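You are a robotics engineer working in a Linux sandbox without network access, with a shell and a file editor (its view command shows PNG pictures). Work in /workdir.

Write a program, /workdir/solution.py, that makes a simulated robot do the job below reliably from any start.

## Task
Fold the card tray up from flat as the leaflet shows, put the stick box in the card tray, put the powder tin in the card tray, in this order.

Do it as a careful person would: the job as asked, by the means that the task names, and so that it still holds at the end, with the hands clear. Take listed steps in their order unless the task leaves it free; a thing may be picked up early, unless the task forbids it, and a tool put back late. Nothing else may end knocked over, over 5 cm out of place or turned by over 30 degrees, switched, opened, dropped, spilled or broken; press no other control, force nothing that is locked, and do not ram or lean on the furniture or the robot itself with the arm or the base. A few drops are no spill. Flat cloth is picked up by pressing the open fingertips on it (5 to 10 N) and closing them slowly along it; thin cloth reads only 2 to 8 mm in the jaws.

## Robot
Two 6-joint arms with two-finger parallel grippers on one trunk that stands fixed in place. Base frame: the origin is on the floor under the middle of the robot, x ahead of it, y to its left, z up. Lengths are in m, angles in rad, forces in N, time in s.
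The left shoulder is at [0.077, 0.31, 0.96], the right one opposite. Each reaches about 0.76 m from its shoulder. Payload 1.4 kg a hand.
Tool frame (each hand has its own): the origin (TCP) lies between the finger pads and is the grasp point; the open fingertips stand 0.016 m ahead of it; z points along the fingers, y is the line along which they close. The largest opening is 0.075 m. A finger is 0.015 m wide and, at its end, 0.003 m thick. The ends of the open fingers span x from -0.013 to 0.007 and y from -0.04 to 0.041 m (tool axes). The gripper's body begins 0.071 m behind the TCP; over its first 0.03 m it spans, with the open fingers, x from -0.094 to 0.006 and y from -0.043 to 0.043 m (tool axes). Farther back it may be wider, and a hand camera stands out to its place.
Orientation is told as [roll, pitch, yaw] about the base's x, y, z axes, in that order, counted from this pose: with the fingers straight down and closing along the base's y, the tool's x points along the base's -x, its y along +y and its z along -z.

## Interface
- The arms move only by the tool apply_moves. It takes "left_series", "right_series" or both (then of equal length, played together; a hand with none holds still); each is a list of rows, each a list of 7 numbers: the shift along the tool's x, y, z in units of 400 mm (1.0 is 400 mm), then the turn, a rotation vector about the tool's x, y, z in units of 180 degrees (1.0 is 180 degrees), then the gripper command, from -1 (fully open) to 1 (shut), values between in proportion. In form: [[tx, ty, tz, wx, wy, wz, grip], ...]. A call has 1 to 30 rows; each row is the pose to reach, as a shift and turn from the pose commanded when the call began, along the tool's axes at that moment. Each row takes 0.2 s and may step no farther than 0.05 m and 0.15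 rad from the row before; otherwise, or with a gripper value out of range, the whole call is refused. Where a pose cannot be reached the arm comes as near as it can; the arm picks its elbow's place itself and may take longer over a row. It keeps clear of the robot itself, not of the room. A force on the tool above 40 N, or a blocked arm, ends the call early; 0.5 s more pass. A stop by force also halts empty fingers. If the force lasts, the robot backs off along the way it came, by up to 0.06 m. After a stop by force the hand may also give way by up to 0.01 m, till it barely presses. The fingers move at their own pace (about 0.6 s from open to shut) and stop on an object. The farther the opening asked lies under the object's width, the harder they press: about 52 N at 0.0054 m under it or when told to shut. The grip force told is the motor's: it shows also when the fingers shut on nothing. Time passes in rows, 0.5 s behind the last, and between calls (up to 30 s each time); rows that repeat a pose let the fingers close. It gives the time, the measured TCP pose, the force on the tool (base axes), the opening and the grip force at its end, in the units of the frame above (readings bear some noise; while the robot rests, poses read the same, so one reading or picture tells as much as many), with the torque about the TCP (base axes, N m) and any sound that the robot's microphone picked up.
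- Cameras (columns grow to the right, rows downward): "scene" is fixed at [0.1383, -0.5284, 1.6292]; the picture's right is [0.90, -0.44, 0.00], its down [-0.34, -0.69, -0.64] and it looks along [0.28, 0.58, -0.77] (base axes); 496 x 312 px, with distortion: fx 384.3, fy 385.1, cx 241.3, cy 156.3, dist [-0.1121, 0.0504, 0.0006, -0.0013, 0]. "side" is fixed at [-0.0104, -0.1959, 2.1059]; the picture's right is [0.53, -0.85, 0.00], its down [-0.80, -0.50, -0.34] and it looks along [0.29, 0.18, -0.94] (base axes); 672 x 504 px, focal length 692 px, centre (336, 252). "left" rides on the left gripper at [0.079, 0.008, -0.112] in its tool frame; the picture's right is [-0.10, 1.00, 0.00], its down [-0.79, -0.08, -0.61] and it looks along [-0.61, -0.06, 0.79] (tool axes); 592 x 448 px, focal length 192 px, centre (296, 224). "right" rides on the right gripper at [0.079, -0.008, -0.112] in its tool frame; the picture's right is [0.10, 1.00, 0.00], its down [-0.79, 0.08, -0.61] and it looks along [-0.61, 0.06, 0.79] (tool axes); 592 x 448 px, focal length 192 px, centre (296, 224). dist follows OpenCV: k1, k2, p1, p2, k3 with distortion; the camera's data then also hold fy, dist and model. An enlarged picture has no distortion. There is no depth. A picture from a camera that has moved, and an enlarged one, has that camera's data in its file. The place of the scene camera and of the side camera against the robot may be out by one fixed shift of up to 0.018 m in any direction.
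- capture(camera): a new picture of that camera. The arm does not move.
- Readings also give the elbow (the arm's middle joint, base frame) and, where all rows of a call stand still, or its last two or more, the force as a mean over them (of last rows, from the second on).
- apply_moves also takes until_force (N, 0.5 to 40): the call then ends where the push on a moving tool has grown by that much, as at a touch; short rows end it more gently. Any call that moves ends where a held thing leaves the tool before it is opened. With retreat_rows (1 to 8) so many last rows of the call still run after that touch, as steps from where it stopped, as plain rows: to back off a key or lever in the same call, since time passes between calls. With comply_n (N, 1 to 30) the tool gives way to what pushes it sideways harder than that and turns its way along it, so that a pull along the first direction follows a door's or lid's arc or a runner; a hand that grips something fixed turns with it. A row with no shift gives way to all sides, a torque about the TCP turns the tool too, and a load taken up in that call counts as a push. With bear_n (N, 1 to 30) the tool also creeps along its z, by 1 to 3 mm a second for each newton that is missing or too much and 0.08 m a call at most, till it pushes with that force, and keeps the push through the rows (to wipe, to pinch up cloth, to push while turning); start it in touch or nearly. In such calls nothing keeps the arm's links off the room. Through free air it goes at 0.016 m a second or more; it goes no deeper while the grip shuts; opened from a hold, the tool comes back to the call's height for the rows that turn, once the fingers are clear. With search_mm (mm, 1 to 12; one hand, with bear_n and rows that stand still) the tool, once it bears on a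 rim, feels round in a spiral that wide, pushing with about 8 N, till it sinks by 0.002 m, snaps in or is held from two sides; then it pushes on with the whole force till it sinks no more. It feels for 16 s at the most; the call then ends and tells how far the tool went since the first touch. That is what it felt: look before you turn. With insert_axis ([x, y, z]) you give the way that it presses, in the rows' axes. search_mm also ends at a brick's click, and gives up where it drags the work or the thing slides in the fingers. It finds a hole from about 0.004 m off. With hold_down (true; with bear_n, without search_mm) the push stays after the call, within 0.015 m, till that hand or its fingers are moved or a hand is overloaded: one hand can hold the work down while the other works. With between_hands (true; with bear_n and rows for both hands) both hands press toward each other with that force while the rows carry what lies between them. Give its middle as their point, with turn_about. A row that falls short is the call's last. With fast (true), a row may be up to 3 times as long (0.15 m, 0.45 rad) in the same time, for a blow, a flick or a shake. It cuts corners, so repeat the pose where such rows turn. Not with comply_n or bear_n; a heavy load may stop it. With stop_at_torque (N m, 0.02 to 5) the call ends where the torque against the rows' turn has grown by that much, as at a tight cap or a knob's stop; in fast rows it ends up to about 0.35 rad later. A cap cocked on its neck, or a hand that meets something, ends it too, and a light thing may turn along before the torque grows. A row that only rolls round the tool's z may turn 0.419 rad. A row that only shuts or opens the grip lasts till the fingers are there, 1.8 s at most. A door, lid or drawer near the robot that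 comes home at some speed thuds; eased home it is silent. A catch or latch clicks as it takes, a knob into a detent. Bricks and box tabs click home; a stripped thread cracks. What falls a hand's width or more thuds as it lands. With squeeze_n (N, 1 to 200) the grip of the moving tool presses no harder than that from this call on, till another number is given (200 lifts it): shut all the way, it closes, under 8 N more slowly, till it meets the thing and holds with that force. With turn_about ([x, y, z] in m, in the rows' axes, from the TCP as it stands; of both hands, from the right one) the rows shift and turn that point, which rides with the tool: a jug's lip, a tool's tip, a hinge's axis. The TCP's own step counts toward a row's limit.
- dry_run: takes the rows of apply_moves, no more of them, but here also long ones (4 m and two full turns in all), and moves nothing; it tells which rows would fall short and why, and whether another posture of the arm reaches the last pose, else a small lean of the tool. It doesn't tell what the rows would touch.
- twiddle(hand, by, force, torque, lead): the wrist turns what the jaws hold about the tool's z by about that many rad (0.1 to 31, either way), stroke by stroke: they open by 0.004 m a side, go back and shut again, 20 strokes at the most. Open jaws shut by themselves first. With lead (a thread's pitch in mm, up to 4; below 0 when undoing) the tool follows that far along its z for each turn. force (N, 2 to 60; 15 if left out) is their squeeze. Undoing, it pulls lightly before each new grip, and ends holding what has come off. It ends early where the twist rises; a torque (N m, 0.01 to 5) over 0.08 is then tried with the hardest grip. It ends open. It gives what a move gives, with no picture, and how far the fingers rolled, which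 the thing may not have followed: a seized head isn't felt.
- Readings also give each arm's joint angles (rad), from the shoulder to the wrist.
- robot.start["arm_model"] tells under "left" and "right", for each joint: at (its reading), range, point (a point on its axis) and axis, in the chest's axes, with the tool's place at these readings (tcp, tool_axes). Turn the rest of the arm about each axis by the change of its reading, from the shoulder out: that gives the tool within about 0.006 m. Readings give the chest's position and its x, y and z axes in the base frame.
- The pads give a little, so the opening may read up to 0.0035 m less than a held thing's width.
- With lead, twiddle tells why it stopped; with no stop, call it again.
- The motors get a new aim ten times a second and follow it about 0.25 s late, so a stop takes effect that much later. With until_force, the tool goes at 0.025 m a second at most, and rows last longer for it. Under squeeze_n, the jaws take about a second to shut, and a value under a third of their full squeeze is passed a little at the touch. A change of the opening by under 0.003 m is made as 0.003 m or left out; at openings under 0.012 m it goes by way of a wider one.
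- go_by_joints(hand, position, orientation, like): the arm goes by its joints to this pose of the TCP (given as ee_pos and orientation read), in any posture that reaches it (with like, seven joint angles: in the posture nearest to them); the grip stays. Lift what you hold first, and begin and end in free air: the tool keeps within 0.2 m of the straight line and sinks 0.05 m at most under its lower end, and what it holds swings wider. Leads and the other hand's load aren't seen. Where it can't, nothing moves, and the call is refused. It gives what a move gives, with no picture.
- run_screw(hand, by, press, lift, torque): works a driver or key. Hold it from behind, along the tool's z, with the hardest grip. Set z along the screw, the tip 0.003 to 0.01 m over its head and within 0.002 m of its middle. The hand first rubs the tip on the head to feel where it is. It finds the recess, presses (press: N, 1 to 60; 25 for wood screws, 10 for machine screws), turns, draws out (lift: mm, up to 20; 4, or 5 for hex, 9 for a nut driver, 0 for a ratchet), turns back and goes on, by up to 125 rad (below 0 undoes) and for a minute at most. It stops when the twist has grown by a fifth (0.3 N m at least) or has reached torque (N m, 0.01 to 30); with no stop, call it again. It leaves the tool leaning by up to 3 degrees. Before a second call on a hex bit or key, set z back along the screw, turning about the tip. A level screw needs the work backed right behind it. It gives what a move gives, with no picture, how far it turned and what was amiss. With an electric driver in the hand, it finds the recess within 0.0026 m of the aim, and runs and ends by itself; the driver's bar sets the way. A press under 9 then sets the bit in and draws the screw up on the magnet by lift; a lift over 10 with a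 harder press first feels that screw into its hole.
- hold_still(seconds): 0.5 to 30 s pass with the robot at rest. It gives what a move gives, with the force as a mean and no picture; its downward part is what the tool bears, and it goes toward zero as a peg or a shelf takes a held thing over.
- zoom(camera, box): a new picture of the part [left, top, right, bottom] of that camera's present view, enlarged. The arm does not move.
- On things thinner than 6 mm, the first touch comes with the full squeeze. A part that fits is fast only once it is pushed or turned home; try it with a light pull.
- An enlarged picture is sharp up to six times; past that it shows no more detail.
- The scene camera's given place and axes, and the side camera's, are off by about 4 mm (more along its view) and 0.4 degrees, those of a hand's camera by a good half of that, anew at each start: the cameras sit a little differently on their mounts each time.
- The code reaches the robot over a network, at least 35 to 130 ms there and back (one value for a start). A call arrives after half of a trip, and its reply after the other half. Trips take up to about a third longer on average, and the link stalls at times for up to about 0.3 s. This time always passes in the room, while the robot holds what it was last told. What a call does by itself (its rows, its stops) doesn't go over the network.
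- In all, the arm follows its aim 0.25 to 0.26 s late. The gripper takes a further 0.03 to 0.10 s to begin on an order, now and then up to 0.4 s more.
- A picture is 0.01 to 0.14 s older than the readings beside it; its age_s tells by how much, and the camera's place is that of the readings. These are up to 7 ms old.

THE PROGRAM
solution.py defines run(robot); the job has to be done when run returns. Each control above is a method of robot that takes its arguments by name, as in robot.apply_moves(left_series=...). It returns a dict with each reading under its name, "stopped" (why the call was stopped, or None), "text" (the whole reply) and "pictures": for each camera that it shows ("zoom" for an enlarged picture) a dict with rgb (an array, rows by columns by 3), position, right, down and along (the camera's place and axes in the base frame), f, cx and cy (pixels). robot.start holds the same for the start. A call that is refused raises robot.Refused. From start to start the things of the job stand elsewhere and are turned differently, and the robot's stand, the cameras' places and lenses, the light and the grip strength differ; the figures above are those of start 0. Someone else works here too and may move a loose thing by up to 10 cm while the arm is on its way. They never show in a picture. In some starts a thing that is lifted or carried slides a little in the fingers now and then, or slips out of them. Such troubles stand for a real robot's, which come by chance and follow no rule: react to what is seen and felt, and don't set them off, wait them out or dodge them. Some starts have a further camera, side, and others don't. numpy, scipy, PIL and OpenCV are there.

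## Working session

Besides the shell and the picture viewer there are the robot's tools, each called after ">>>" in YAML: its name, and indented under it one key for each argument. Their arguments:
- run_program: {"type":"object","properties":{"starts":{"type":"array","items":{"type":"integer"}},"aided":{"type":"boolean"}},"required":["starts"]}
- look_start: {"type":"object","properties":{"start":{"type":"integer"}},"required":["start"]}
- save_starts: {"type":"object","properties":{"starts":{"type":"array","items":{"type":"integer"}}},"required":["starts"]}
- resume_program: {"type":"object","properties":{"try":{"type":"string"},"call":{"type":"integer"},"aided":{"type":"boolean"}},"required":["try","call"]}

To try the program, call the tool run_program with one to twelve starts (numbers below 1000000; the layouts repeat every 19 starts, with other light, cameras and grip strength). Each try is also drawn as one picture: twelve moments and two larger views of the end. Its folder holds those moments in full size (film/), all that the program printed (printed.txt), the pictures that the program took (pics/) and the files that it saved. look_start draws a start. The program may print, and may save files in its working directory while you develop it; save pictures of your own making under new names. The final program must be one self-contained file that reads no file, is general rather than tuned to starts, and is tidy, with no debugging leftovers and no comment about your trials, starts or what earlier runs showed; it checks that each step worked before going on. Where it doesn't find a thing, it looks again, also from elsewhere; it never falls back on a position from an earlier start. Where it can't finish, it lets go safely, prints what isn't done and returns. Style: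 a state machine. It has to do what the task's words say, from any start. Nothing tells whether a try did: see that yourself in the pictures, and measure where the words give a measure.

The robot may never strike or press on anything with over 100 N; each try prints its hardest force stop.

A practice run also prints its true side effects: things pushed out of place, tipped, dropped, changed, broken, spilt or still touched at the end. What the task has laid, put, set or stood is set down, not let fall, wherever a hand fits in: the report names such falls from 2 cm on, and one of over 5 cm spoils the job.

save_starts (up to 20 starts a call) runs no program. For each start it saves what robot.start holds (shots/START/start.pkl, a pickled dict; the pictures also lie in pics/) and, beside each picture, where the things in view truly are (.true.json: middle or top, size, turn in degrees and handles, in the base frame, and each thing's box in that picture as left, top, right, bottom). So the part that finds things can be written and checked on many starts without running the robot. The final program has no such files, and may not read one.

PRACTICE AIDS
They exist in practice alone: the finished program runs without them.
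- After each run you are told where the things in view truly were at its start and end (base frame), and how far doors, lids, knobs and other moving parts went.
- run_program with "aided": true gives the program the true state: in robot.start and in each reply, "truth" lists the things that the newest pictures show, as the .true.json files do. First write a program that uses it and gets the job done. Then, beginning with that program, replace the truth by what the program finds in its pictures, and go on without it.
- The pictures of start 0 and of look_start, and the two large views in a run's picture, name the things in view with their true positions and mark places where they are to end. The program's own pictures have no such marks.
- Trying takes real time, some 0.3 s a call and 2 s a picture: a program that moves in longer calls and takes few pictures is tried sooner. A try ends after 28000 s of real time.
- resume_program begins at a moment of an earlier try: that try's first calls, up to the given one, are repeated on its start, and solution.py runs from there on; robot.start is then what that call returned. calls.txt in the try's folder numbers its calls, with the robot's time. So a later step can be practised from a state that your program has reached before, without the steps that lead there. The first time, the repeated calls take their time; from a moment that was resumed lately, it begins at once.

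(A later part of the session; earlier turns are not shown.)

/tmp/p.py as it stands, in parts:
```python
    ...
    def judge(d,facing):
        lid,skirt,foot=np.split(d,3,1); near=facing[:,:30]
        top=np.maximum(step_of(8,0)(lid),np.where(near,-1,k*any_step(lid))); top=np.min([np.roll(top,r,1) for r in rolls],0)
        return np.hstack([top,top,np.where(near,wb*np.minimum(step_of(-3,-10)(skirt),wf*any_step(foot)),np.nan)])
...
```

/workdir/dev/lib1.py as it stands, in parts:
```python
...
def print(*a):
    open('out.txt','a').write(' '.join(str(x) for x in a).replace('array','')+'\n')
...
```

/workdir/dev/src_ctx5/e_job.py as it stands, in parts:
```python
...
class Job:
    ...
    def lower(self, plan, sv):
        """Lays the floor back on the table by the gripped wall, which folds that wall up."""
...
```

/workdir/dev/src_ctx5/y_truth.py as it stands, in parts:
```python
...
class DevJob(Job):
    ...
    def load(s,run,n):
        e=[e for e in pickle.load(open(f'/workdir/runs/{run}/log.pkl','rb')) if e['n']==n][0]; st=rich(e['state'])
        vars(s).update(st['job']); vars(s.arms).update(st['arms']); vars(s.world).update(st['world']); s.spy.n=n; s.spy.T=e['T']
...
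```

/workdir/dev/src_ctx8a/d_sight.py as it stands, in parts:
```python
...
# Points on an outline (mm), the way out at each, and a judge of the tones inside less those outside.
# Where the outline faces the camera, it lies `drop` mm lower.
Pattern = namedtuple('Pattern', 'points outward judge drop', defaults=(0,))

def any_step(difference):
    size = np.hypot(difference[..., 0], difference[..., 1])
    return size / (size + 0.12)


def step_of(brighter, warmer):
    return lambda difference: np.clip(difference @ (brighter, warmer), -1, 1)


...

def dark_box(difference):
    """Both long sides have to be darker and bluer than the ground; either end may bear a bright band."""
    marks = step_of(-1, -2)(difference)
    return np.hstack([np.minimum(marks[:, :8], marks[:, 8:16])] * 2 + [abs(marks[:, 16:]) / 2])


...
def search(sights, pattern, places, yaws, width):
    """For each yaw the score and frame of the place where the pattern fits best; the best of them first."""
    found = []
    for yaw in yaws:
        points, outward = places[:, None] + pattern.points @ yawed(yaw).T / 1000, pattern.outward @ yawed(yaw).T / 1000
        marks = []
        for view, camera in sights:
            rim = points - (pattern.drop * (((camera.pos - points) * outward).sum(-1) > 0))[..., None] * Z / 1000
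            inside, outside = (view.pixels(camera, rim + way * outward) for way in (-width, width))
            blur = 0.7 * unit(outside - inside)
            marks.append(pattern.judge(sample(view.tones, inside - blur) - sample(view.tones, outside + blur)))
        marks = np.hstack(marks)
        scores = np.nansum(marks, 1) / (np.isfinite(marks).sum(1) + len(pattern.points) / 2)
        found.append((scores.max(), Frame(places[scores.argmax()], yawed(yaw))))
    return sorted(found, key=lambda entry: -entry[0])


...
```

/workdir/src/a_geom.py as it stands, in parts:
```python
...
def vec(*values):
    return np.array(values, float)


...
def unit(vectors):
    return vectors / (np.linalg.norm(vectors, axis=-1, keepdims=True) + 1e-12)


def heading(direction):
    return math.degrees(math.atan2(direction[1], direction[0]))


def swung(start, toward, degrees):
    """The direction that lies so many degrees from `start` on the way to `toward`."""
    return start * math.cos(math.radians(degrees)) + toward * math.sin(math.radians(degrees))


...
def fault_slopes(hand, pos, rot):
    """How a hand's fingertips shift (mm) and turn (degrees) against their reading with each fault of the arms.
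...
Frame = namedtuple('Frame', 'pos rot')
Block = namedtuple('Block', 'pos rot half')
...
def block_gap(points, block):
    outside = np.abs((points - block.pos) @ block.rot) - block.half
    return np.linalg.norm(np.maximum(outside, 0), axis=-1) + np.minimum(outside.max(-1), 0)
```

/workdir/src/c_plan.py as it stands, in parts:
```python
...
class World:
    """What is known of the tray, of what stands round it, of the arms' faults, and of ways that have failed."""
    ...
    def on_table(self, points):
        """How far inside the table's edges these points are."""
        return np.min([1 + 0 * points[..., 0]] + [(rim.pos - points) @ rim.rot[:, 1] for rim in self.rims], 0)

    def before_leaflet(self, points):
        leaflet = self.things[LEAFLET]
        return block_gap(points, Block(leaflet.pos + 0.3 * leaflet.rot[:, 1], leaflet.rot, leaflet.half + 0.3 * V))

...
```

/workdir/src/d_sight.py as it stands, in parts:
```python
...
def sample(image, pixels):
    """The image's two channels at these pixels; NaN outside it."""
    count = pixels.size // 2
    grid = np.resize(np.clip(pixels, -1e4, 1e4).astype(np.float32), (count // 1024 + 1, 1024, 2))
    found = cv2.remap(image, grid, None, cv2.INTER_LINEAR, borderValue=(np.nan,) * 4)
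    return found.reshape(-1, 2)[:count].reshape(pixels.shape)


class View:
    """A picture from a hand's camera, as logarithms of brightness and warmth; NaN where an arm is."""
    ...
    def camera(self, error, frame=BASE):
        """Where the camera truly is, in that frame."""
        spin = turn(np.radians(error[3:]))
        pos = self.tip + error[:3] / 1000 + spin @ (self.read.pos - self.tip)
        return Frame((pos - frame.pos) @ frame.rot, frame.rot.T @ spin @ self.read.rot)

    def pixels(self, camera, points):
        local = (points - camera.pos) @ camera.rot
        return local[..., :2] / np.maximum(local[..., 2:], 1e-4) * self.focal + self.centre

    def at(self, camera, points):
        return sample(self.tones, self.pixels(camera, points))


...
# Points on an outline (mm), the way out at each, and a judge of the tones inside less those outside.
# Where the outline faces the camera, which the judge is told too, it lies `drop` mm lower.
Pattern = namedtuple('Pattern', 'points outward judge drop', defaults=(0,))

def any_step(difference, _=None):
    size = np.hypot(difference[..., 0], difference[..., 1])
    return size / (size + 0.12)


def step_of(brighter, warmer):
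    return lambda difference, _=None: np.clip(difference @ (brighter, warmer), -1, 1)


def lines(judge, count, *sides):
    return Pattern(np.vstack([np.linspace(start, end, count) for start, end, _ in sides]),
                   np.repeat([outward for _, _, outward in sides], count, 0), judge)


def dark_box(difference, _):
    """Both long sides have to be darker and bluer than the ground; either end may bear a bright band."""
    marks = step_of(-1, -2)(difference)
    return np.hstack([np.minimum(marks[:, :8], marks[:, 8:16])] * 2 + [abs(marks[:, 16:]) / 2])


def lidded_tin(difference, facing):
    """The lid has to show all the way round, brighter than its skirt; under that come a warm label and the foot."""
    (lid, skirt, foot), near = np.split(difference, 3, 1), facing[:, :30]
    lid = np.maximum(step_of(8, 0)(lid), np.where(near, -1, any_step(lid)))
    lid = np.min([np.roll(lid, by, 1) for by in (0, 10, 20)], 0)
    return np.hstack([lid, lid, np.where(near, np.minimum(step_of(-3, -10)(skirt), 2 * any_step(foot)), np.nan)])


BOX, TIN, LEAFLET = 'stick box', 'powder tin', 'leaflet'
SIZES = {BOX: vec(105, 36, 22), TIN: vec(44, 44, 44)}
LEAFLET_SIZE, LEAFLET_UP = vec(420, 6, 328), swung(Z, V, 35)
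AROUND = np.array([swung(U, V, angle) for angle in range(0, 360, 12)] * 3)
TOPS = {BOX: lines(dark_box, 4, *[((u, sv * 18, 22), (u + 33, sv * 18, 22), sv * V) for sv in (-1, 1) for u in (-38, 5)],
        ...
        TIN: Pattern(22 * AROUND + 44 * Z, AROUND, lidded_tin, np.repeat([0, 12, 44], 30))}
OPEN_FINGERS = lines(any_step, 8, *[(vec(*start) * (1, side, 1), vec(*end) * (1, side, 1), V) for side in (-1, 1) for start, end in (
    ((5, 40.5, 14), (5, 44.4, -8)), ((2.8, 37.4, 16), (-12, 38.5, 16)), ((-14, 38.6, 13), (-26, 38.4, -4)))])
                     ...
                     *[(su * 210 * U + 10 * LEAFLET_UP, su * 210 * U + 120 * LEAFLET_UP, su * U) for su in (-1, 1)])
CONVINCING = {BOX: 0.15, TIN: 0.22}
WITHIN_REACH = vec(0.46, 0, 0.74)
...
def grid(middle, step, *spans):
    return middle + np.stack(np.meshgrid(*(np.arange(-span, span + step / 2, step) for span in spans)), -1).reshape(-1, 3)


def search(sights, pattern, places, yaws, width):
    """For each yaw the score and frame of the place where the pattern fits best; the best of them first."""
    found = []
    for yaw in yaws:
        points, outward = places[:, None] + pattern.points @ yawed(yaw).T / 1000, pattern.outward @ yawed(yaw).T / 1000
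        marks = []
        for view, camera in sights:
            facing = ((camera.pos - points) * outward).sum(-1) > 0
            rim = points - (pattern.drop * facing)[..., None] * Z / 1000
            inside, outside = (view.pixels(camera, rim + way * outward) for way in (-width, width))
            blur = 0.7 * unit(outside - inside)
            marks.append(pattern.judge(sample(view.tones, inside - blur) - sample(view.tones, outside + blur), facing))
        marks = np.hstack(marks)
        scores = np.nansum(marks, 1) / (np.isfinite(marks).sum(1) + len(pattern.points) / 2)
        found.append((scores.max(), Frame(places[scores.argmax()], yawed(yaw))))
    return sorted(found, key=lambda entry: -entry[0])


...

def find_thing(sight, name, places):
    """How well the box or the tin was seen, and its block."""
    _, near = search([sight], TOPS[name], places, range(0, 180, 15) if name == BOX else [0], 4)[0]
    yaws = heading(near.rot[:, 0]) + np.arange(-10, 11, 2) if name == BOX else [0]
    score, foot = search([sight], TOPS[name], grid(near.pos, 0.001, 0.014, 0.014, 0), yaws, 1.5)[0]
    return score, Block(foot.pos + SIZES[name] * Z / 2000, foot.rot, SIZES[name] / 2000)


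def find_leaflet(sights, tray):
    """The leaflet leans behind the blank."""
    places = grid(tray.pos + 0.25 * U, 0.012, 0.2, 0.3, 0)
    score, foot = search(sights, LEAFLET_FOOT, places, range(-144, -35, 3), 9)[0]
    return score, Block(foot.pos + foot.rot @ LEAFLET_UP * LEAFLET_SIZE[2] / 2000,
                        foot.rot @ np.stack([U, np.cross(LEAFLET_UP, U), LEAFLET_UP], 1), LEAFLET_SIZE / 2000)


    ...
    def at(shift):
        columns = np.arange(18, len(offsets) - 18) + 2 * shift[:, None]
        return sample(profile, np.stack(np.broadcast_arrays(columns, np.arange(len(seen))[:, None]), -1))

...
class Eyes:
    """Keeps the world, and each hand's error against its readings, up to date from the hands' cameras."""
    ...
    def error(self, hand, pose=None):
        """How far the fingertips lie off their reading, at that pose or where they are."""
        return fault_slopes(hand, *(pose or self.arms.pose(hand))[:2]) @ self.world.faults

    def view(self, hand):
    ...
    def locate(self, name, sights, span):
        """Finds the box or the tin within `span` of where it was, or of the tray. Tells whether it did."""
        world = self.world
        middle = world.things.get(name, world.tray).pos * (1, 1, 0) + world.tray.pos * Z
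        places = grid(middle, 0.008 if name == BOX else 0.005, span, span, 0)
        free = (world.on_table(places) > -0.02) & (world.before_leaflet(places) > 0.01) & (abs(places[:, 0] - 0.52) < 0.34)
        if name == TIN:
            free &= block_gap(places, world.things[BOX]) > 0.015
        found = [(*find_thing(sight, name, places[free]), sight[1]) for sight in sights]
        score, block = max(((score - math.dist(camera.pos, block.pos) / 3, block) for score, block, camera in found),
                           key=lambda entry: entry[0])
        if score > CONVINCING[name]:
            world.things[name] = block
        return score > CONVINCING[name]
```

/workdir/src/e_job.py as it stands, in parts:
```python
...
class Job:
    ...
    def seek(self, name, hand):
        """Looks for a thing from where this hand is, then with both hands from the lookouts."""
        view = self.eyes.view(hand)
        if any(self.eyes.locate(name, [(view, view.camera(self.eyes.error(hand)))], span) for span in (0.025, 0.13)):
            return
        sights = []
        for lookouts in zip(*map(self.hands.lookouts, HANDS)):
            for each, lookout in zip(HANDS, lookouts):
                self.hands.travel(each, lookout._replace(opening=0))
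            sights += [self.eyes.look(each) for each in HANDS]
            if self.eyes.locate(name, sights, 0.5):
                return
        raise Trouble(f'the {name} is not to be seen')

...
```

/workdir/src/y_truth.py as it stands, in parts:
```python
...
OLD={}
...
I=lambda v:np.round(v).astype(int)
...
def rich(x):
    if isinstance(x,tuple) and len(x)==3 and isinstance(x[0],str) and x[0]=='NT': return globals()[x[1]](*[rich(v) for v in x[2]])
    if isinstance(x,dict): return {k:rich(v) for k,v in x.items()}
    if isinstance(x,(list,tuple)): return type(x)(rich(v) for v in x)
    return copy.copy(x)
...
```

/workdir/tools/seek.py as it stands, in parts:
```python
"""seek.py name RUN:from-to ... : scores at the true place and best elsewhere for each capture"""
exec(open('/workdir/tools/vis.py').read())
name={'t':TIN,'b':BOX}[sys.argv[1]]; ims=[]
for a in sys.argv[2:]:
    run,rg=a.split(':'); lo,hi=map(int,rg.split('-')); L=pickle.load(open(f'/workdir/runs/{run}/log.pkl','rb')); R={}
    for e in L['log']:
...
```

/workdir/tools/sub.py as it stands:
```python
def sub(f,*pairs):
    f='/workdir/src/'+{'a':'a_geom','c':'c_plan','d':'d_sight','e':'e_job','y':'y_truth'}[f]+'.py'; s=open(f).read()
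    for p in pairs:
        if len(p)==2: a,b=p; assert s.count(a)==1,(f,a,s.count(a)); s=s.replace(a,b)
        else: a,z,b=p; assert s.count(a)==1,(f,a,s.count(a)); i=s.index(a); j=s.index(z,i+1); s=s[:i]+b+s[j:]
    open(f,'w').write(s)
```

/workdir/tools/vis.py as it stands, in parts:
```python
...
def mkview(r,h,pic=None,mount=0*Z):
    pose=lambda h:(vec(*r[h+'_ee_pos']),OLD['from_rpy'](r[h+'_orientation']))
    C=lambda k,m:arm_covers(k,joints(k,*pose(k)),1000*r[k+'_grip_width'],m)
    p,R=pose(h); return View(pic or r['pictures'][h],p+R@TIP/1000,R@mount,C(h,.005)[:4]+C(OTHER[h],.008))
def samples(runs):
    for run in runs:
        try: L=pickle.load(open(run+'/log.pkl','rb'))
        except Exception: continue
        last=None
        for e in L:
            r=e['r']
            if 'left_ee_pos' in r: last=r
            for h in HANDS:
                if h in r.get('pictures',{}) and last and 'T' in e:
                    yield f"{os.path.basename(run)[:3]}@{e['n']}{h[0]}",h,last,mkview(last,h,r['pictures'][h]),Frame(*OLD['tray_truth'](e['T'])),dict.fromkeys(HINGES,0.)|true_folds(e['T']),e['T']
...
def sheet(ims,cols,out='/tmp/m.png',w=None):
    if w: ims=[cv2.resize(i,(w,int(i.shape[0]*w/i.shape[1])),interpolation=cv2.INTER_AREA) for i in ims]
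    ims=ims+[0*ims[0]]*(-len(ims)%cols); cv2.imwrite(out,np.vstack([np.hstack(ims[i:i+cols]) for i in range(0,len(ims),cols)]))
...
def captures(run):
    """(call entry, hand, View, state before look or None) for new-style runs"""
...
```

View /tmp/m.png

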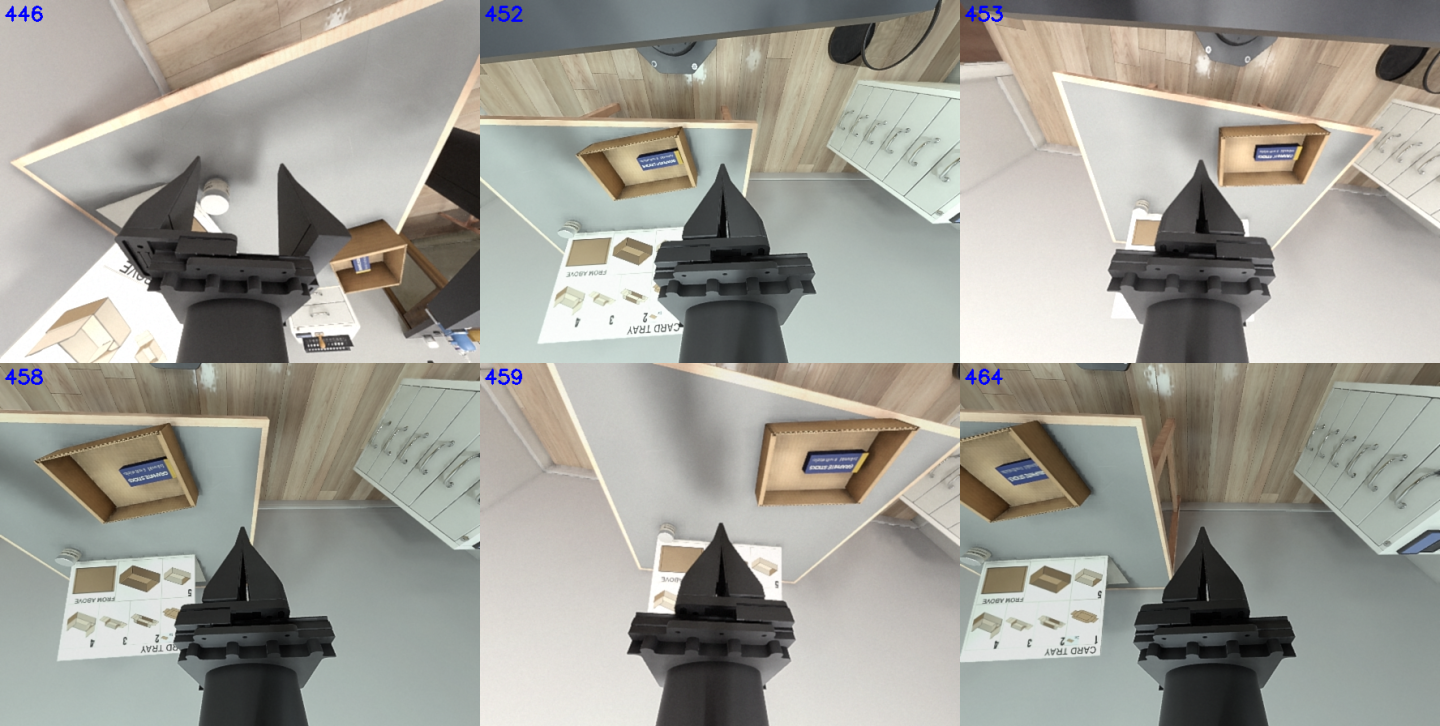

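```bash
cd /workdir && ls runs | tail -32 | tr '\n' ' '; ls dev/things | tr '\n' ' '; du -sh dev/things dev/things2; df -h . | tail -1
cat > tools/tinpatch.py <<'E'
"""tinpatch.py RUN...: crops of the tin in all captures"""
exec(open('/workdir/tools/vis.py').read())
ims=[]
for run in sys.argv[1:]:
    caps=list(captures(run)); L=pickle.load(open(f'/workdir/runs/{run}/log.pkl','rb')); E={}; last=None
    for e in L['log']:
        if 'left_ee_pos' in e['r']: last=e['r']
        E[e['n']]=last
    final=rich(L['marks'][max(L['marks'])]); got=[]
    for k,(e,h,v,s,f) in enumerate(caps):
        if TIN not in e['T'] or not(k<6 or s is None or k%9==0): continue
        nx=next((c[3] for c in caps[k+1:] if c[3]),final); r=E[e['n']]; v=v()
        cam=v.camera(fault_slopes(h,vec(*r[h+'_ee_pos']),OLD['from_rpy'](r[h+'_orientation']))@nx['eyes']['faults'])
        p=vec(*e['T'][TIN]['centre']); 
        if not np.isfinite(v.at(cam,p[None])).all(): continue
        c=v.pixels(cam,p); d=math.dist(cam.pos,p); hw=192*.06/d*1.2
        M=np.array([[48/hw,0,48-c[0]*48/hw],[0,48/hw,48-c[1]*48/hw]]); im=cv2.warpAffine(v.rgb[...,::-1],M,(96,96),flags=cv2.INTER_CUBIC); cv2.putText(im,'%d %.2f'%(e['n'],d),(1,9),0,.33,(255,0,0),1); got.append((s is None,im))
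    got=[g[1] for g in got if not g[0]][:8]+[g[1] for g in got if g[0]][-5:]; ims+=(got+[0*got[0]]*13)[:13]
sheet(ims,13)
E
OMP_NUM_THREADS=1 python3 tools/tinpatch.py 068_start0 068_start5 068_start8 068_start14 069_start12 071_start9 071_start6 071_start11
```

```text
066_start1 067_start1 068_start0 068_start1 068_start12 068_start14 068_start5 068_start8 069_start1 069_start10 069_start11 069_start12 069_start17 069_start2 070_start13 070_start16 070_start18 070_start3 070_start7 070_start9 071_start1 071_start10 071_start11 071_start17 071_start2 071_start3 071_start6 071_start9 072_start3 073_start2 073_start3 073_start9 062_start4.pkl 062_start5.pkl 063_start4.pkl 068_start0.pkl 068_start1.pkl 068_start12.pkl 068_start14.pkl 068_start5.pkl 068_start8.pkl 069_start1.pkl 069_start10.pkl 069_start11.pkl 069_start12.pkl 069_start17.pkl 069_start2.pkl shots.pkl 242M	dev/things
102M	dev/things2
/dev/vda        252G  4.1G   78G   5% /
```

View /tmp/m.png

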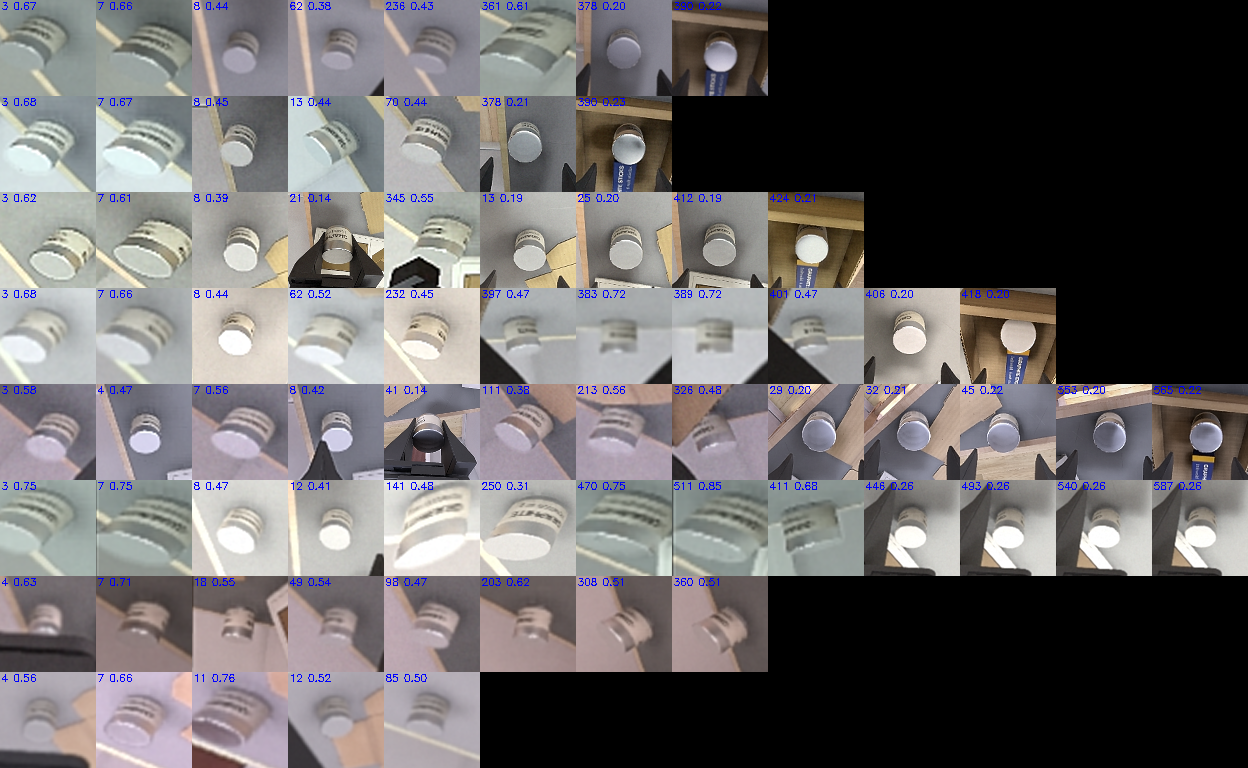

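```bash
cd /workdir && OMP_NUM_THREADS=1 python3 tools/mkthings.py runs/070_* runs/071_* 2>&1 | tail -3
cat > tools/tin2.py <<'E'
exec(open('/workdir/tools/vis.py').read())
from multiprocessing import Pool
cv2.setNumThreads(1)
def things2(pat='*'):
    for f in sorted(glob.glob(f'/workdir/dev/things2/{pat}.pkl')):
        for x in pickle.load(open(f,'rb')):
            x=rich(x); v=View.__new__(View); vars(v).update(x['v']); v.tones=v.tones.astype(np.float32); v.rgb=cv2.imdecode(v.rgb,1); W=World(); vars(W).update(x['W'])
            if TIN in x['T'] and LEAFLET in W.things: yield x['name'],v,x['cam'],W,x['T']
def grain(view,noise,wc):
    dx,dy=(cv2.Sobel(view.tones,-1,*o,scale=1/8)*np.float32([1,wc]) for o in((1,0),(0,1)))
    xx,yy,xy=((a*b).sum(-1) for a,b in((dx,dx),(dy,dy),(dx,dy)))
    return np.nan_to_num(cv2.merge([xx-yy,2*xy])/(xx+yy+noise**2)[...,None])
def model(skirt,foot,side):
    # angle from the way to the camera, height; start and end of each short piece
    P=[((a-1,44),(a+1,44)) for a in range(0,360,10)]+[((a-1,z),(a+1,z)) for z in [skirt]*(skirt>0)+[0]*foot for a in range(-70,71,10)]
    P+=[((s*85,z-.4),(s*85,z+.4)) for s in(-1,1) for z in np.linspace(4,40,side)]
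    P=np.array(P,float); return np.stack([22*np.cos(np.radians(P[...,0])),22*np.sin(np.radians(P[...,0])),P[...,1]],-1)/1000
def marks(view,cam,G,M,places):
    t=unit((cam.pos-places)*(1,1,0)); R=np.stack([t,np.cross(Z,t),Z+0*t],1)
    a,b=(view.pixels(cam,places[:,None]+M[:,k]@R) for k in(0,1)); x,y=np.moveaxis(unit(b-a),-1,0); g=sample(G,(a+b)/2)
    return np.nansum(g[...,0]*(y*y-x*x)-g[...,1]*2*x*y,1)/len(M)
def find(view,cam,G,M,places,blur=1.,keep=60):
    s=marks(view,cam,cv2.GaussianBlur(G,(0,0),blur),M,places); fine=(places[np.argsort(-s)[:keep],None]+grid(0*Z,.001,.003,.003,0)).reshape(-1,3); s=marks(view,cam,G,M,fine)
    return s.max(),fine[s.argmax()]
VAR=eval(sys.argv[1]) if len(sys.argv)>1 else [(.01,1,33,1,5)]
def one(x):
    name,v,c,W,T=x; t=vec(*T[TIN]['centre'])-.022*Z; t=t+W.tray.pos-OLD['tray_truth'](T)[0] if 'card tray' in T else t; t[2]=W.tray.pos[2]
    vis=np.isfinite(v.at(c,t+.022*Z+.026*np.array([swung(U,V,a) for a in range(0,360,12)]))[:,0]).mean()
    places=grid(W.tray.pos,.004,.6,.6,0); places=places[(W.on_table(places)>-.02)&(W.before_leaflet(places)>.01)&(abs(places[:,0]-.52)<.34)]; places=places[np.isfinite(v.at(c,places+.03*Z)[:,0])]
    near=np.linalg.norm((places-t)[:,:2],axis=1)<.03; R=[]
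    for noise,wc,*m in VAR:
        G,M=grain(v,noise,wc),model(*m); a,p=find(v,c,G,M,grid(t,.004,.02,.02,0)); f,q=find(v,c,G,M,places[~near]); R.append((a,f,1000*math.dist(p,t),1000*math.dist(q,t),math.dist(q,c.pos)))
    return name,vis,math.dist(c.pos,t),R
if __name__=='__main__':
    R=list(Pool(2).imap(one,things2())); pickle.dump(R,open('/tmp/tin2.pkl','wb')); print(len(R))
    for k,var in enumerate(VAR):
        o=str(var)
        for lo,hi in((0,.3),(.3,.5),(.5,.7)):
            A=[r[3][k][0] for r in R if r[1]>.9 and lo<r[2]<hi]; o+=f' | n{len(A)} {np.percentile(A,[0,10,50]).round(2)}'
        print(o,'false',np.percentile([r[3][k][1] for r in R],[50,90,100]).round(2))
E
time OMP_NUM_THREADS=1 python3 tools/tin2.py "[(.01,1,33,1,5),(.005,1,33,1,5),(.02,1,33,1,5),(.01,0,33,1,5),(.01,1,0,1,5),(.01,1,33,0,5)]"
```

```text
211
(0.01, 1, 33, 1, 5) | n19 [0.49 0.74 0.82] | n36 [0.51 0.74 0.82] | n53 [0.4  0.6  0.67] false [0.42 0.5  0.67]
(0.005, 1, 33, 1, 5) | n19 [0.5  0.75 0.84] | n36 [0.56 0.77 0.84] | n53 [0.4  0.64 0.71] false [0.47 0.54 0.68]
(0.02, 1, 33, 1, 5) | n19 [0.47 0.71 0.78] | n36 [0.41 0.65 0.76] | n53 [0.39 0.5  0.59] false [0.37 0.45 0.63]
(0.01, 0, 33, 1, 5) | n19 [0.47 0.68 0.78] | n36 [0.46 0.65 0.79] | n53 [0.39 0.55 0.63] false [0.4  0.47 0.6 ]
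(0.01, 1, 0, 1, 5) | n19 [0.53 0.72 0.84] | n36 [0.63 0.75 0.85] | n53 [0.48 0.58 0.68] false [0.42 0.5  0.7 ]
(0.01, 1, 33, 0, 5) | n19 [0.61 0.75 0.83] | n36 [0.51 0.73 0.83] | n53 [0.29 0.54 0.66] false [0.48 0.54 0.61]
real	1m48.973s
user	3m15.848s
sys	0m18.467s
```

```bash
cd /workdir && python3 - <<'E'
import pickle,numpy as np
R=pickle.load(open('/tmp/tin2.pkl','rb'))
for n,vis,d,r in R:
    a,f,e,fd,fc=r[0]
    if vis>.9 and d<.5 and a<.7 or f>.53 or d<.3 and vis<=.9: print(n,'vis%.1f d%.2f true %.2f err %.0f false %.2f at %.0f dist %.2f'%(vis,d,a,e,f,fd,fc))
E
sed -i 's|    return np.nansum(g\[...,0\]\*(y\*y-x\*x)-g\[...,1\]\*2\*x\*y,1)/len(M)|    m=np.stack([y*y-x*x,-2*x*y],-1); return np.nansum(g*(m-m.mean(1,keepdims=True)),(1,2))/len(M)|' tools/tin2.py
time OMP_NUM_THREADS=1 python3 tools/tin2.py "[(.01,1,33,1,5),(.01,1,0,1,5),(.01,1,31,1,5),(.01,1,35,1,5),(.01,1,0,1,8),(.01,2,0,1,5)]"
```

```text
068s1@7l vis1.0 d0.63 true 0.59 err 1 false 0.55 at 479 dist 0.35
068s14@380l vis1.0 d0.72 true 0.57 err 12 false 0.67 at 258 dist 0.85
068s14@383l vis1.0 d0.72 true 0.57 err 5 false 0.57 at 253 dist 0.83
068s14@389l vis1.0 d0.72 true 0.63 err 6 false 0.57 at 244 dist 0.82
068s14@418r vis1.0 d0.23 true 0.49 err 2 false 0.38 at 61 dist 0.26
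068s5@3l vis1.0 d0.69 true 0.63 err 4 false 0.57 at 489 dist 0.39
069s1@7l vis1.0 d0.63 true 0.59 err 1 false 0.57 at 480 dist 0.35
069s17@3l vis1.0 d0.67 true 0.72 err 4 false 0.53 at 424 dist 0.42
070s13@13r vis0.0 d0.26 true 0.00 err 33 false 0.44 at 543 dist 0.42
070s18@3l vis1.0 d0.68 true 0.71 err 24 false 0.62 at 26 dist 0.68
070s18@13r vis0.0 d0.26 true 0.02 err 32 false 0.47 at 518 dist 0.40
070s18@21l vis1.0 d0.47 true 0.51 err 1 false 0.36 at 52 dist 0.42
070s3@7l vis1.0 d0.60 true 0.71 err 4 false 0.55 at 440 dist 0.36
070s7@11l vis1.0 d0.68 true 0.71 err 9 false 0.54 at 617 dist 0.41
070s9@21l vis1.0 d0.48 true 0.67 err 1 false 0.42 at 84 dist 0.40
071s1@7l vis1.0 d0.63 true 0.60 err 2 false 0.59 at 480 dist 0.35
071s9@446r vis0.8 d0.28 true 0.51 err 7 false 0.44 at 428 dist 0.52
071s9@493r vis0.7 d0.28 true 0.50 err 3 false 0.42 at 545 dist 0.67
071s9@540r vis0.7 d0.28 true 0.48 err 1 false 0.40 at 352 dist 0.46
071s9@587r vis0.7 d0.27 true 0.52 err 2 false 0.40 at 355 dist 0.47
211
(0.01, 1, 33, 1, 5) | n19 [0.5  0.74 0.82] | n36 [0.39 0.71 0.81] | n53 [0.33 0.46 0.6 ] false [0.39 0.49 0.57]
(0.01, 1, 0, 1, 5) | n19 [0.54 0.73 0.84] | n36 [0.45 0.73 0.84] | n53 [0.4  0.49 0.62] false [0.38 0.48 0.59]
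(0.01, 1, 31, 1, 5) | n19 [0.51 0.74 0.84] | n36 [0.42 0.71 0.81] | n53 [0.34 0.47 0.6 ] false [0.38 0.49 0.57]
(0.01, 1, 35, 1, 5) | n19 [0.51 0.73 0.8 ] | n36 [0.36 0.72 0.8 ] | n53 [0.31 0.43 0.58] false [0.39 0.5  0.57]
(0.01, 1, 0, 1, 8) | n19 [0.53 0.73 0.82] | n36 [0.5  0.71 0.81] | n53 [0.49 0.53 0.63] false [0.38 0.47 0.6 ]
(0.01, 2, 0, 1, 5) | n19 [0.56 0.77 0.86] | n36 [0.46 0.79 0.86] | n53 [0.39 0.51 0.65] false [0.39 0.5  0.61]
real	2m7.087s
user	3m50.024s
sys	0m19.739s
```

```bash
cd /workdir && python3 - <<'E'
s=open('tools/tin2.py').read()
s=s.replace("m=np.stack([y*y-x*x,-2*x*y],-1); return np.nansum(g*(m-m.mean(1,keepdims=True)),(1,2))/len(M)","d=(g[...,0]*(y*y-x*x)-g[...,1]*2*x*y)**pw; return np.nansum(d,1)/np.maximum(np.isfinite(d).sum(1),.8*len(M))")
s=s.replace("def marks(view,cam,G,M,places):","def marks(view,cam,G,M,places,pw=1):").replace("s=marks(view,cam,G,M,fine)","s=marks(view,cam,G,M,fine,PW)")
s=s.replace("return np.nan_to_num(cv2.merge([xx-yy,2*xy])/(xx+yy+noise**2)[...,None])","return cv2.merge([xx-yy,2*xy])/(xx+yy+noise**2)[...,None]")
s=s.replace("    for noise,wc,*m in VAR:","    global PW\n    for PW,noise,wc,*m in VAR:")
s=s.replace("    near=np.linalg","    if BOX in W.things: places=places[block_gap(places,W.things[BOX])>.015]\n    near=np.linalg").replace("<.03; R","<.04; R")
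open('tools/tin2.py','w').write(s)
E
time OMP_NUM_THREADS=1 python3 tools/tin2.py "[(3,.01,2,0,1,7),(1,.01,2,0,1,7),(5,.01,2,0,1,7),(3,.005,2,0,1,7),(3,.01,3,0,1,7),(3,.01,2,32,1,7)]"; python3 - <<'E'
import pickle,numpy as np
R=pickle.load(open('/tmp/tin2.pkl','rb'))
for n,vis,d,r in R:
    a,f,e,fd,fc=r[0]
    if vis>.9 and d<.5 and a<.6 or f>.42 or d<.3 and .3<vis<=.9: print(n,'vis%.1f d%.2f true %.2f err %.0f false %.2f at %.0f dist %.2f'%(vis,d,a,e,f,fd,fc))
E
```

```text
211
(3, 0.01, 2, 0, 1, 7) | n19 [0.39 0.59 0.71] | n36 [0.46 0.59 0.71] | n53 [0.32 0.42 0.5 ] false [0.29 0.35 0.55]
(1, 0.01, 2, 0, 1, 7) | n19 [0.54 0.76 0.85] | n36 [0.63 0.79 0.85] | n53 [0.47 0.62 0.69] false [0.42 0.51 0.65]
(5, 0.01, 2, 0, 1, 7) | n19 [0.32 0.49 0.63] | n36 [0.36 0.48 0.62] | n53 [0.28 0.32 0.38] false [0.24 0.29 0.5 ]
(3, 0.005, 2, 0, 1, 7) | n19 [0.41 0.61 0.72] | n36 [0.54 0.65 0.73] | n53 [0.33 0.48 0.55] false [0.32 0.38 0.56]
(3, 0.01, 3, 0, 1, 7) | n19 [0.4  0.61 0.71] | n36 [0.48 0.62 0.73] | n53 [0.31 0.42 0.51] false [0.31 0.37 0.55]
(3, 0.01, 2, 32, 1, 7) | n19 [0.37 0.59 0.69] | n36 [0.43 0.59 0.68] | n53 [0.33 0.41 0.51] false [0.29 0.36 0.52]
068s14@380l vis1.0 d0.72 true 0.43 err 4 false 0.55 at 250 dist 0.84
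068s14@383l vis1.0 d0.72 true 0.44 err 7 false 0.55 at 277 dist 0.84
068s14@386l vis0.0 d0.73 true 0.00 err 33 false 0.45 at 223 dist 0.68
068s14@389l vis1.0 d0.72 true 0.56 err 3 false 0.54 at 209 dist 0.83
068s14@418r vis1.0 d0.23 true 0.39 err 1 false 0.30 at 94 dist 0.28
068s5@3l vis1.0 d0.69 true 0.38 err 6 false 0.44 at 480 dist 0.39
069s10@25r vis1.0 d0.24 true 0.59 err 6 false 0.18 at 251 dist 0.33
069s2@8r vis1.0 d0.43 true 0.56 err 1 false 0.32 at 570 dist 0.53
070s18@21l vis1.0 d0.47 true 0.46 err 2 false 0.26 at 53 dist 0.42
070s9@21l vis1.0 d0.48 true 0.48 err 1 false 0.30 at 99 dist 0.40
071s10@24r vis1.0 d0.24 true 0.59 err 4 false 0.18 at 48 dist 0.24
071s2@8r vis1.0 d0.43 true 0.58 err 2 false 0.34 at 570 dist 0.53
071s9@411l vis1.0 d0.68 true 0.41 err 9 false 0.45 at 244 dist 0.47
071s9@446r vis0.8 d0.28 true 0.51 err 6 false 0.34 at 351 dist 0.47
071s9@493r vis0.7 d0.28 true 0.54 err 1 false 0.34 at 355 dist 0.47
071s9@540r vis0.7 d0.28 true 0.50 err 1 false 0.33 at 354 dist 0.47
071s9@587r vis0.7 d0.27 true 0.55 err 1 false 0.34 at 356 dist 0.47
real	1m44.265s
user	3m10.722s
sys	0m14.304s
```

```bash
cd /workdir && cp -r src dev/src_ctx10a && cat tools/sub.py && python3 - <<'E'
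exec(open('/workdir/tools/sub.py').read())
sub('d',
("# Where the outline faces the camera, which the judge is told too, it lies `drop` mm lower.","# Where the outline faces the camera, it lies `drop` mm lower."),
("def any_step(difference, _=None):","def any_step(difference):"),
("lambda difference, _=None:","lambda difference:"),
("def dark_box(difference, _):","def dark_box(difference):"),
("def lidded_tin(","BOX, TIN, LEAFLET = ",'''def on_tin(angle, height):
    return 22 * swung(U, V, angle) + height * Z


'''),
("AROUND = np.array(","OPEN_FINGERS = ",'''BOX_TOP = lines(dark_box, 4, *[((u, sv * 18, 22), (u + 33, sv * 18, 22), sv * V) for sv in (-1, 1) for u in (-38, 5)],
                *[((su * 52.5, -14, 22), (su * 52.5, 14, 22), su * U) for su in (-1, 1)])._replace(drop=22)
# Short pieces of the edges of the tin's lid, foot and sides, as seen from along u.
TIN_EDGES = vec(*[(on_tin(angle - 1, z), on_tin(angle + 1, z)) for z, half in ((44, 175), (0, 70)) for angle in range(-half, half + 1, 10)],
                *[(on_tin(angle, z - 0.4), on_tin(angle, z + 0.4)) for angle in (-85, 85) for z in range(4, 41, 6)])
FOOTPRINTS = {BOX: BOX_TOP.points * (1, 1, 0), TIN: vec(*(on_tin(angle, 0) for angle in range(0, 360, 15)))}
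'''),
("marks.append(pattern.judge(sample(view.tones, inside - blur) - sample(view.tones, outside + blur), facing))","marks.append(pattern.judge(sample(view.tones, inside - blur) - sample(view.tones, outside + blur)))"),
("def find_thing(","def find_leaflet(",'''def find_box(sight, places):
    _, near = search([sight], BOX_TOP, places, range(0, 180, 15), 4)[0]
    yaws = heading(near.rot[:, 0]) + np.arange(-10, 11, 2)
    return search([sight], BOX_TOP, grid(near.pos, 0.001, 0.014, 0.014, 0), yaws, 1.5)[0]


def find_tin(sight, places):
    """The tin is shiny, so only the directions of its edges count; doubled angles make them lose their sign."""
    view, camera = sight
    slope = (cv2.Sobel(view.tones, -1, 1, 0) + 1j * cv2.Sobel(view.tones, -1, 0, 1)) * (1, 2) / 8
    grain = (slope ** 2).sum(-1) / ((abs(slope) ** 2).sum(-1) + 1e-4)
    grain = cv2.merge([grain.real, grain.imag])

    def rate(image, spots, power):
        toward = unit((camera.pos - spots) * (1, 1, 0))
        axes = np.stack([toward, np.cross(Z, toward), Z + 0 * toward], 1) / 1000
        start, end = (view.pixels(camera, spots[:, None] + TIN_EDGES[:, k] @ axes) for k in (0, 1))
        marks = -(sample(image, (start + end) / 2) @ (1, -1j) * (unit(end - start) @ (1, 1j)) ** 2).real
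        return np.nansum(marks ** power, 1) / np.maximum(np.isfinite(marks).sum(1), 0.8 * len(TIN_EDGES))

    likely = places[np.argsort(-rate(cv2.GaussianBlur(grain, (0, 0), 1), places, 1))[:60]]
    places = (likely[:, None] + grid(0 * Z, 0.001, 0.003, 0.003, 0)).reshape(-1, 3)
    scores = rate(grain, places, 3)
    return scores.max(), Frame(places[scores.argmax()], np.eye(3))


def find_thing(sight, name, places):
    """How well the box or the tin was seen, which counts for less from afar, and its block."""
    score, foot = (find_box if name == BOX else find_tin)(sight, places)
    return score - math.dist(sight[1].pos, foot.pos) / 3, Block(foot.pos + SIZES[name] * Z / 2000, foot.rot, SIZES[name] / 2000)


'''),
("CONVINCING = {BOX: 0.15, TIN: 0.22}","CONVINCING = {BOX: 0.15, TIN: 0.35}"),
("places = grid(middle, 0.008 if name == BOX else 0.005, span, span, 0)","places = grid(middle, 0.008 if name == BOX else 0.004, span, span, 0)"),
("        found = [(*find_thing(sight, name, places[free]), sight[1])","        if score > CONVINCING[name]:",'''        found = [find_thing(sight, name, places[free]) for sight in sights]
        score, block = max(((score + 0.06 * sum(math.dist(block.pos[:2], pos[:2]) < 0.02 for pos in backers), block)
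                            for score, block in found), key=lambda entry: entry[0])
'''))
E
tail -22 src/d_sight.py; grep -n "TOPS" src/*.py
```

```text
def sub(f,*pairs):
    f='/workdir/src/'+{'a':'a_geom','c':'c_plan','d':'d_sight','e':'e_job','y':'y_truth'}[f]+'.py'; s=open(f).read()
    for p in pairs:
        if len(p)==2: a,b=p; assert s.count(a)==1,(f,a,s.count(a)); s=s.replace(a,b)
        else: a,z,b=p; assert s.count(a)==1,(f,a,s.count(a)); i=s.index(a); j=s.index(z,i+1); s=s[:i]+b+s[j:]
    open(f,'w').write(s)
        elif kind == 'wall' and angle > 50:
            fit = fit.scan(part, angle + np.arange(-12, 13, 3), 1)
        if fit.found[fit.pieces(part)].sum() > 6:
            self.unseen -= set(part)
        return fit

    def locate(self, name, sights, span):
        """Finds the box or the tin within `span` of where it was, or of the tray. Tells whether it did."""
        world = self.world
        middle = world.things.get(name, world.tray).pos * (1, 1, 0) + world.tray.pos * Z
        places = grid(middle, 0.008 if name == BOX else 0.004, span, span, 0)
        free = (world.on_table(places) > -0.02) & (world.before_leaflet(places) > 0.01) & (abs(places[:, 0] - 0.52) < 0.34)
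        if name == TIN:
            free &= block_gap(places, world.things[BOX]) > 0.015
        found = [find_thing(sight, name, places[free]) for sight in sights]
        score, block = max(((score + 0.06 * sum(math.dist(block.pos[:2], pos[:2]) < 0.02 for pos in backers), block)
                            for score, block in found), key=lambda entry: entry[0])
        if score > CONVINCING[name]:
            world.things[name] = block
        return score > CONVINCING[name]


src/c_plan.py:294:    return place.pos[..., None, :] + TOPS[name].points * (1, 1, 0) @ place.rot.T / 1000
```

```bash
cd /workdir && python3 - <<'E'
exec(open('/workdir/tools/sub.py').read())
sub('d',
("    def locate(self, name, sights, span):","        if score > CONVINCING[name]:",'''    def locate(self, name, sights, span):
        """Finds the box or the tin within `span` of where it was, or of the tray. Tells whether it did.

        A find counts for more where the thing was expected, and where other views find it too.
        """
        world, found = self.world, []
        middle = world.things.get(name, world.tray).pos * (1, 1, 0) + world.tray.pos * Z
        for reach, weight in [(span, 0.8)] + [(0.02, 1.0)] * (name in world.things):
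            places = grid(middle, 0.008 if name == BOX else 0.004, reach, reach, 0)
            free = (world.on_table(places) > -0.02) & (world.before_leaflet(places) > 0) & (abs(places[:, 0] - 0.52) < 0.34)
            if name == TIN:
                free &= block_gap(places, world.things[BOX]) > 0.015
            found += [(*find_thing(sight, name, places[free]), weight) for sight in sights if free.any()]
        score, block = max(((score * (weight + 0.2 * min(sum(math.dist(block.pos, other.pos) < 0.02 for _, other, _ in found), 3)), block)
                            for score, block, weight in found), key=lambda entry: entry[0], default=(0, None))
'''))
sub('c',("TOPS[name].points * (1, 1, 0) @","FOOTPRINTS[name] @"))
sub('e',("        if any(self.eyes.locate(name, [(view, view.camera(self.eyes.error(hand)))], span) for span in (0.025, 0.13)):","        if self.eyes.locate(name, [(view, view.camera(self.eyes.error(hand)))], 0.13):"))
E
cat > tools/tintest.py <<'E'
"""tintest.py t|b: locate() on single stored views (close looks and survey pairs)"""
exec(open('/workdir/tools/vis.py').read())
from multiprocessing import Pool
cv2.setNumThreads(1)
N={'t':TIN,'b':BOX}[sys.argv[1]]
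def load(f):
    for x in pickle.load(open(f,'rb')):
        x=rich(x); v=View.__new__(View); vars(v).update(x['v']); v.tones=v.tones.astype(np.float32); v.rgb=cv2.imdecode(v.rgb,1); W=World(); vars(W).update(x['W'])
        if N in x['T'] and LEAFLET in W.things: yield x['name'],v,x['cam'],W,x['T'],x['close']
def one(f):
    X=list(load(f)); out=[]
    def test(xs,span,forget):
        name,v,c,W,T,_=xs[-1]; W=copy.deepcopy(W); t=vec(*T[N]['centre'])+W.tray.pos-OLD['tray_truth'](T)[0]
        if BOX not in W.things: W.things[BOX]=Block(0*Z,np.eye(3),Z)
        if forget: W.things.pop(N,None)
        E=Eyes(None,W); got=[]; CONVINCING[N]=C(got); t0=time.time(); E.locate(N,[(x[1],x[2]) for x in xs],span); e=1000*math.dist(W.things[N].pos[:2],t[:2])
        out.append((name,len(xs),got[0],e,time.time()-t0))
    if len(X)>=4: test(X[:4],.6,True)
    for x in X:
        if x[5]: test([x],.13,False)
    return out
TH=CONVINCING[N]
class C:
    __array_ufunc__=None
    def __init__(s,g): s.g=g
    def __lt__(s,v): s.g.append(float(v)); return True
R=sum(Pool(2).map(one,sorted(glob.glob('/workdir/dev/things2/*.pkl'))),[])
for n,k,s,e,t in R:
    if e>12 or s<TH+.12: print(n,k,'%.2f err %.0f'%(s,e))
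for k in (4,1): print(k,'good',np.percentile([r[2] for r in R if r[1]==k and r[3]<20],[0,10,50]),'err',np.percentile([r[3] for r in R if r[1]==k and r[3]<20],[50,90]),'time',max(r[4] for r in R if r[1]==k))
E
OMP_NUM_THREADS=1 python3 tools/tintest.py t; OMP_NUM_THREADS=1 python3 tools/tintest.py b
```

```text
068s0@361l 1 0.26 err 13
068s0@373l 1 -0.02 err 136
068s14@380l 1 0.25 err 7
068s14@383l 1 0.26 err 5
068s14@386l 1 0.10 err 137
068s14@389l 1 0.45 err 3
068s14@401l 1 0.37 err 9
068s14@418r 1 0.45 err 3
068s5@361l 1 -0.23 err 141
068s5@373l 1 0.08 err 159
068s8@395l 1 -0.08 err 153
068s8@407l 1 -0.04 err 125
069s11@8r 4 0.29 err 7
069s12@515l 1 -0.23 err 163
069s12@527l 1 0.05 err 1
069s12@532l 1 0.08 err 138
069s12@535l 1 0.06 err 77
069s12@547l 1 -0.00 err 74
069s17@13l 1 -0.16 err 122
069s17@43l 1 -0.15 err 139
069s17@54l 1 -0.02 err 126
069s2@17l 1 0.44 err 7
069s2@30l 1 -0.20 err 139
071s11@8r 4 0.29 err 8
071s11@21l 1 0.07 err 89
071s11@32l 1 0.02 err 160
071s17@13l 1 0.13 err 105
071s17@24l 1 -0.23 err 182
071s2@17l 1 0.41 err 6
071s2@29l 1 -0.20 err 130
071s6@8r 4 0.15 err 288
071s9@411l 1 0.26 err 9
071s9@423l 1 0.08 err 133
071s9@428l 1 -0.16 err 144
071s9@440l 1 -0.18 err 63
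071s9@446r 1 0.43 err 6
071s9@493r 1 0.43 err 1
071s9@540r 1 0.41 err 1
071s9@587r 1 0.46 err 1
4 good [0.2881 0.5974 0.7237] err [3.1623 6.9259] time 0.9808611869812012
1 good [0.0506 0.2639 0.7307] err [4.7155 9.337 ] time 0.11649036407470703
068s0@378r 1 0.00 err 97
068s14@383l 1 0.64 err 16
068s14@406r 1 -0.01 err 101
068s5@378r 1 -0.00 err 40
068s8@13r 1 -0.17 err 156
068s8@25r 1 -0.19 err 191
068s8@412r 1 -0.06 err 107
069s10@13r 1 0.24 err 28
069s10@25r 1 -0.16 err 205
069s12@29r 1 0.06 err 12
069s12@32r 1 0.04 err 9
069s12@45r 1 -0.19 err 203
069s12@553r 1 -0.03 err 99
069s17@43l 1 0.09 err 59
070s7@8r 4 0.52 err 17
070s9@8r 4 0.08 err 14
071s10@13r 1 0.22 err 31
071s10@24r 1 -0.15 err 205
071s11@21l 1 0.37 err 26
071s17@13l 1 0.37 err 22
071s2@29l 1 0.50 err 14
071s9@8r 4 0.07 err 13
071s9@446r 1 -0.07 err 27
071s9@493r 1 -0.05 err 40
071s9@540r 1 -0.05 err 37
071s9@587r 1 -0.06 err 39
4 good [0.0689 0.3522 0.5098] err [ 6.0414 11.8072] time 1.0907855033874512
1 good [0.0405 0.4539 0.6202] err [ 3.9957 11.023 ] time 0.10959577560424805<string>:939: RuntimeWarning: invalid value encountered in divide
<string>:939: RuntimeWarning: invalid value encountered in divide
```

```bash
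cd /workdir && python3 - <<'E'
exec(open('/workdir/tools/sub.py').read())
sub('d',("""    grain = (slope ** 2).sum(-1) / ((abs(slope) ** 2).sum(-1) + 1e-4)
    grain = cv2.merge([grain.real, grain.imag])
""","""    doubled = (slope ** 2).sum(-1)
    grain = cv2.merge([doubled.real, doubled.imag]) / ((abs(slope) ** 2).sum(-1, keepdims=True) + 1e-4)
"""))
E
cat > /tmp/t.py <<'E'
import sys; sys.argv=['','b']
exec(open('/workdir/tools/tintest.py').read().split('def one')[0])
ims=[]
for f,nm in(('071_start11','@21l'),('071_start17','@13l'),('071_start10','@13r'),('071_start9','@7l'),('070_start7','@7l'),('071_start2','@29l')):
    for name,v,c,W,T,_ in load(f'/workdir/dev/things2/{f}.pkl'):
        if name.endswith(nm):
            t=vec(*T[N]['centre'])+W.tray.pos-OLD['tray_truth'](T)[0]; s,b=find_thing((v,c),BOX,grid(t*(1,1,0)+W.tray.pos*Z,.008,.1,.1,0)); im=cv2.resize(v.rgb,None,fx=3,fy=3,interpolation=cv2.INTER_CUBIC)
            P=lambda p:((v.pixels(c,p)+.5)*3).astype(np.int32)
            cv2.polylines(im,[P(b.pos+(vec((1,1,1),(1,-1,1),(-1,-1,1),(-1,1,1))*b.half)@b.rot.T)],True,(0,255,0),1); cv2.circle(im,tuple(map(int,P(t+.011*Z))),3,(0,0,255),-1)
            x,y=P(b.pos); im=cv2.getRectSubPix(im,(420,420),(float(x),float(y))); cv2.putText(im,name+' %.2f'%s,(5,25),0,.7,(255,0,0),2); ims.append(im); print(name,I(1000*(W.tray.pos-OLD['tray_truth'](T)[0])))
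sheet(ims,3,w=360)
E
python3 /tmp/t.py
```

```text
071s11@21l [-5 -2 -1]
071s17@13l [ 0 -6  0]
071s10@13r [-1  0 -1]
071s9@7l [ 2  1 -4]
070s7@7l [-6  5 -2]
071s2@29l [-3 -2 -1]
```

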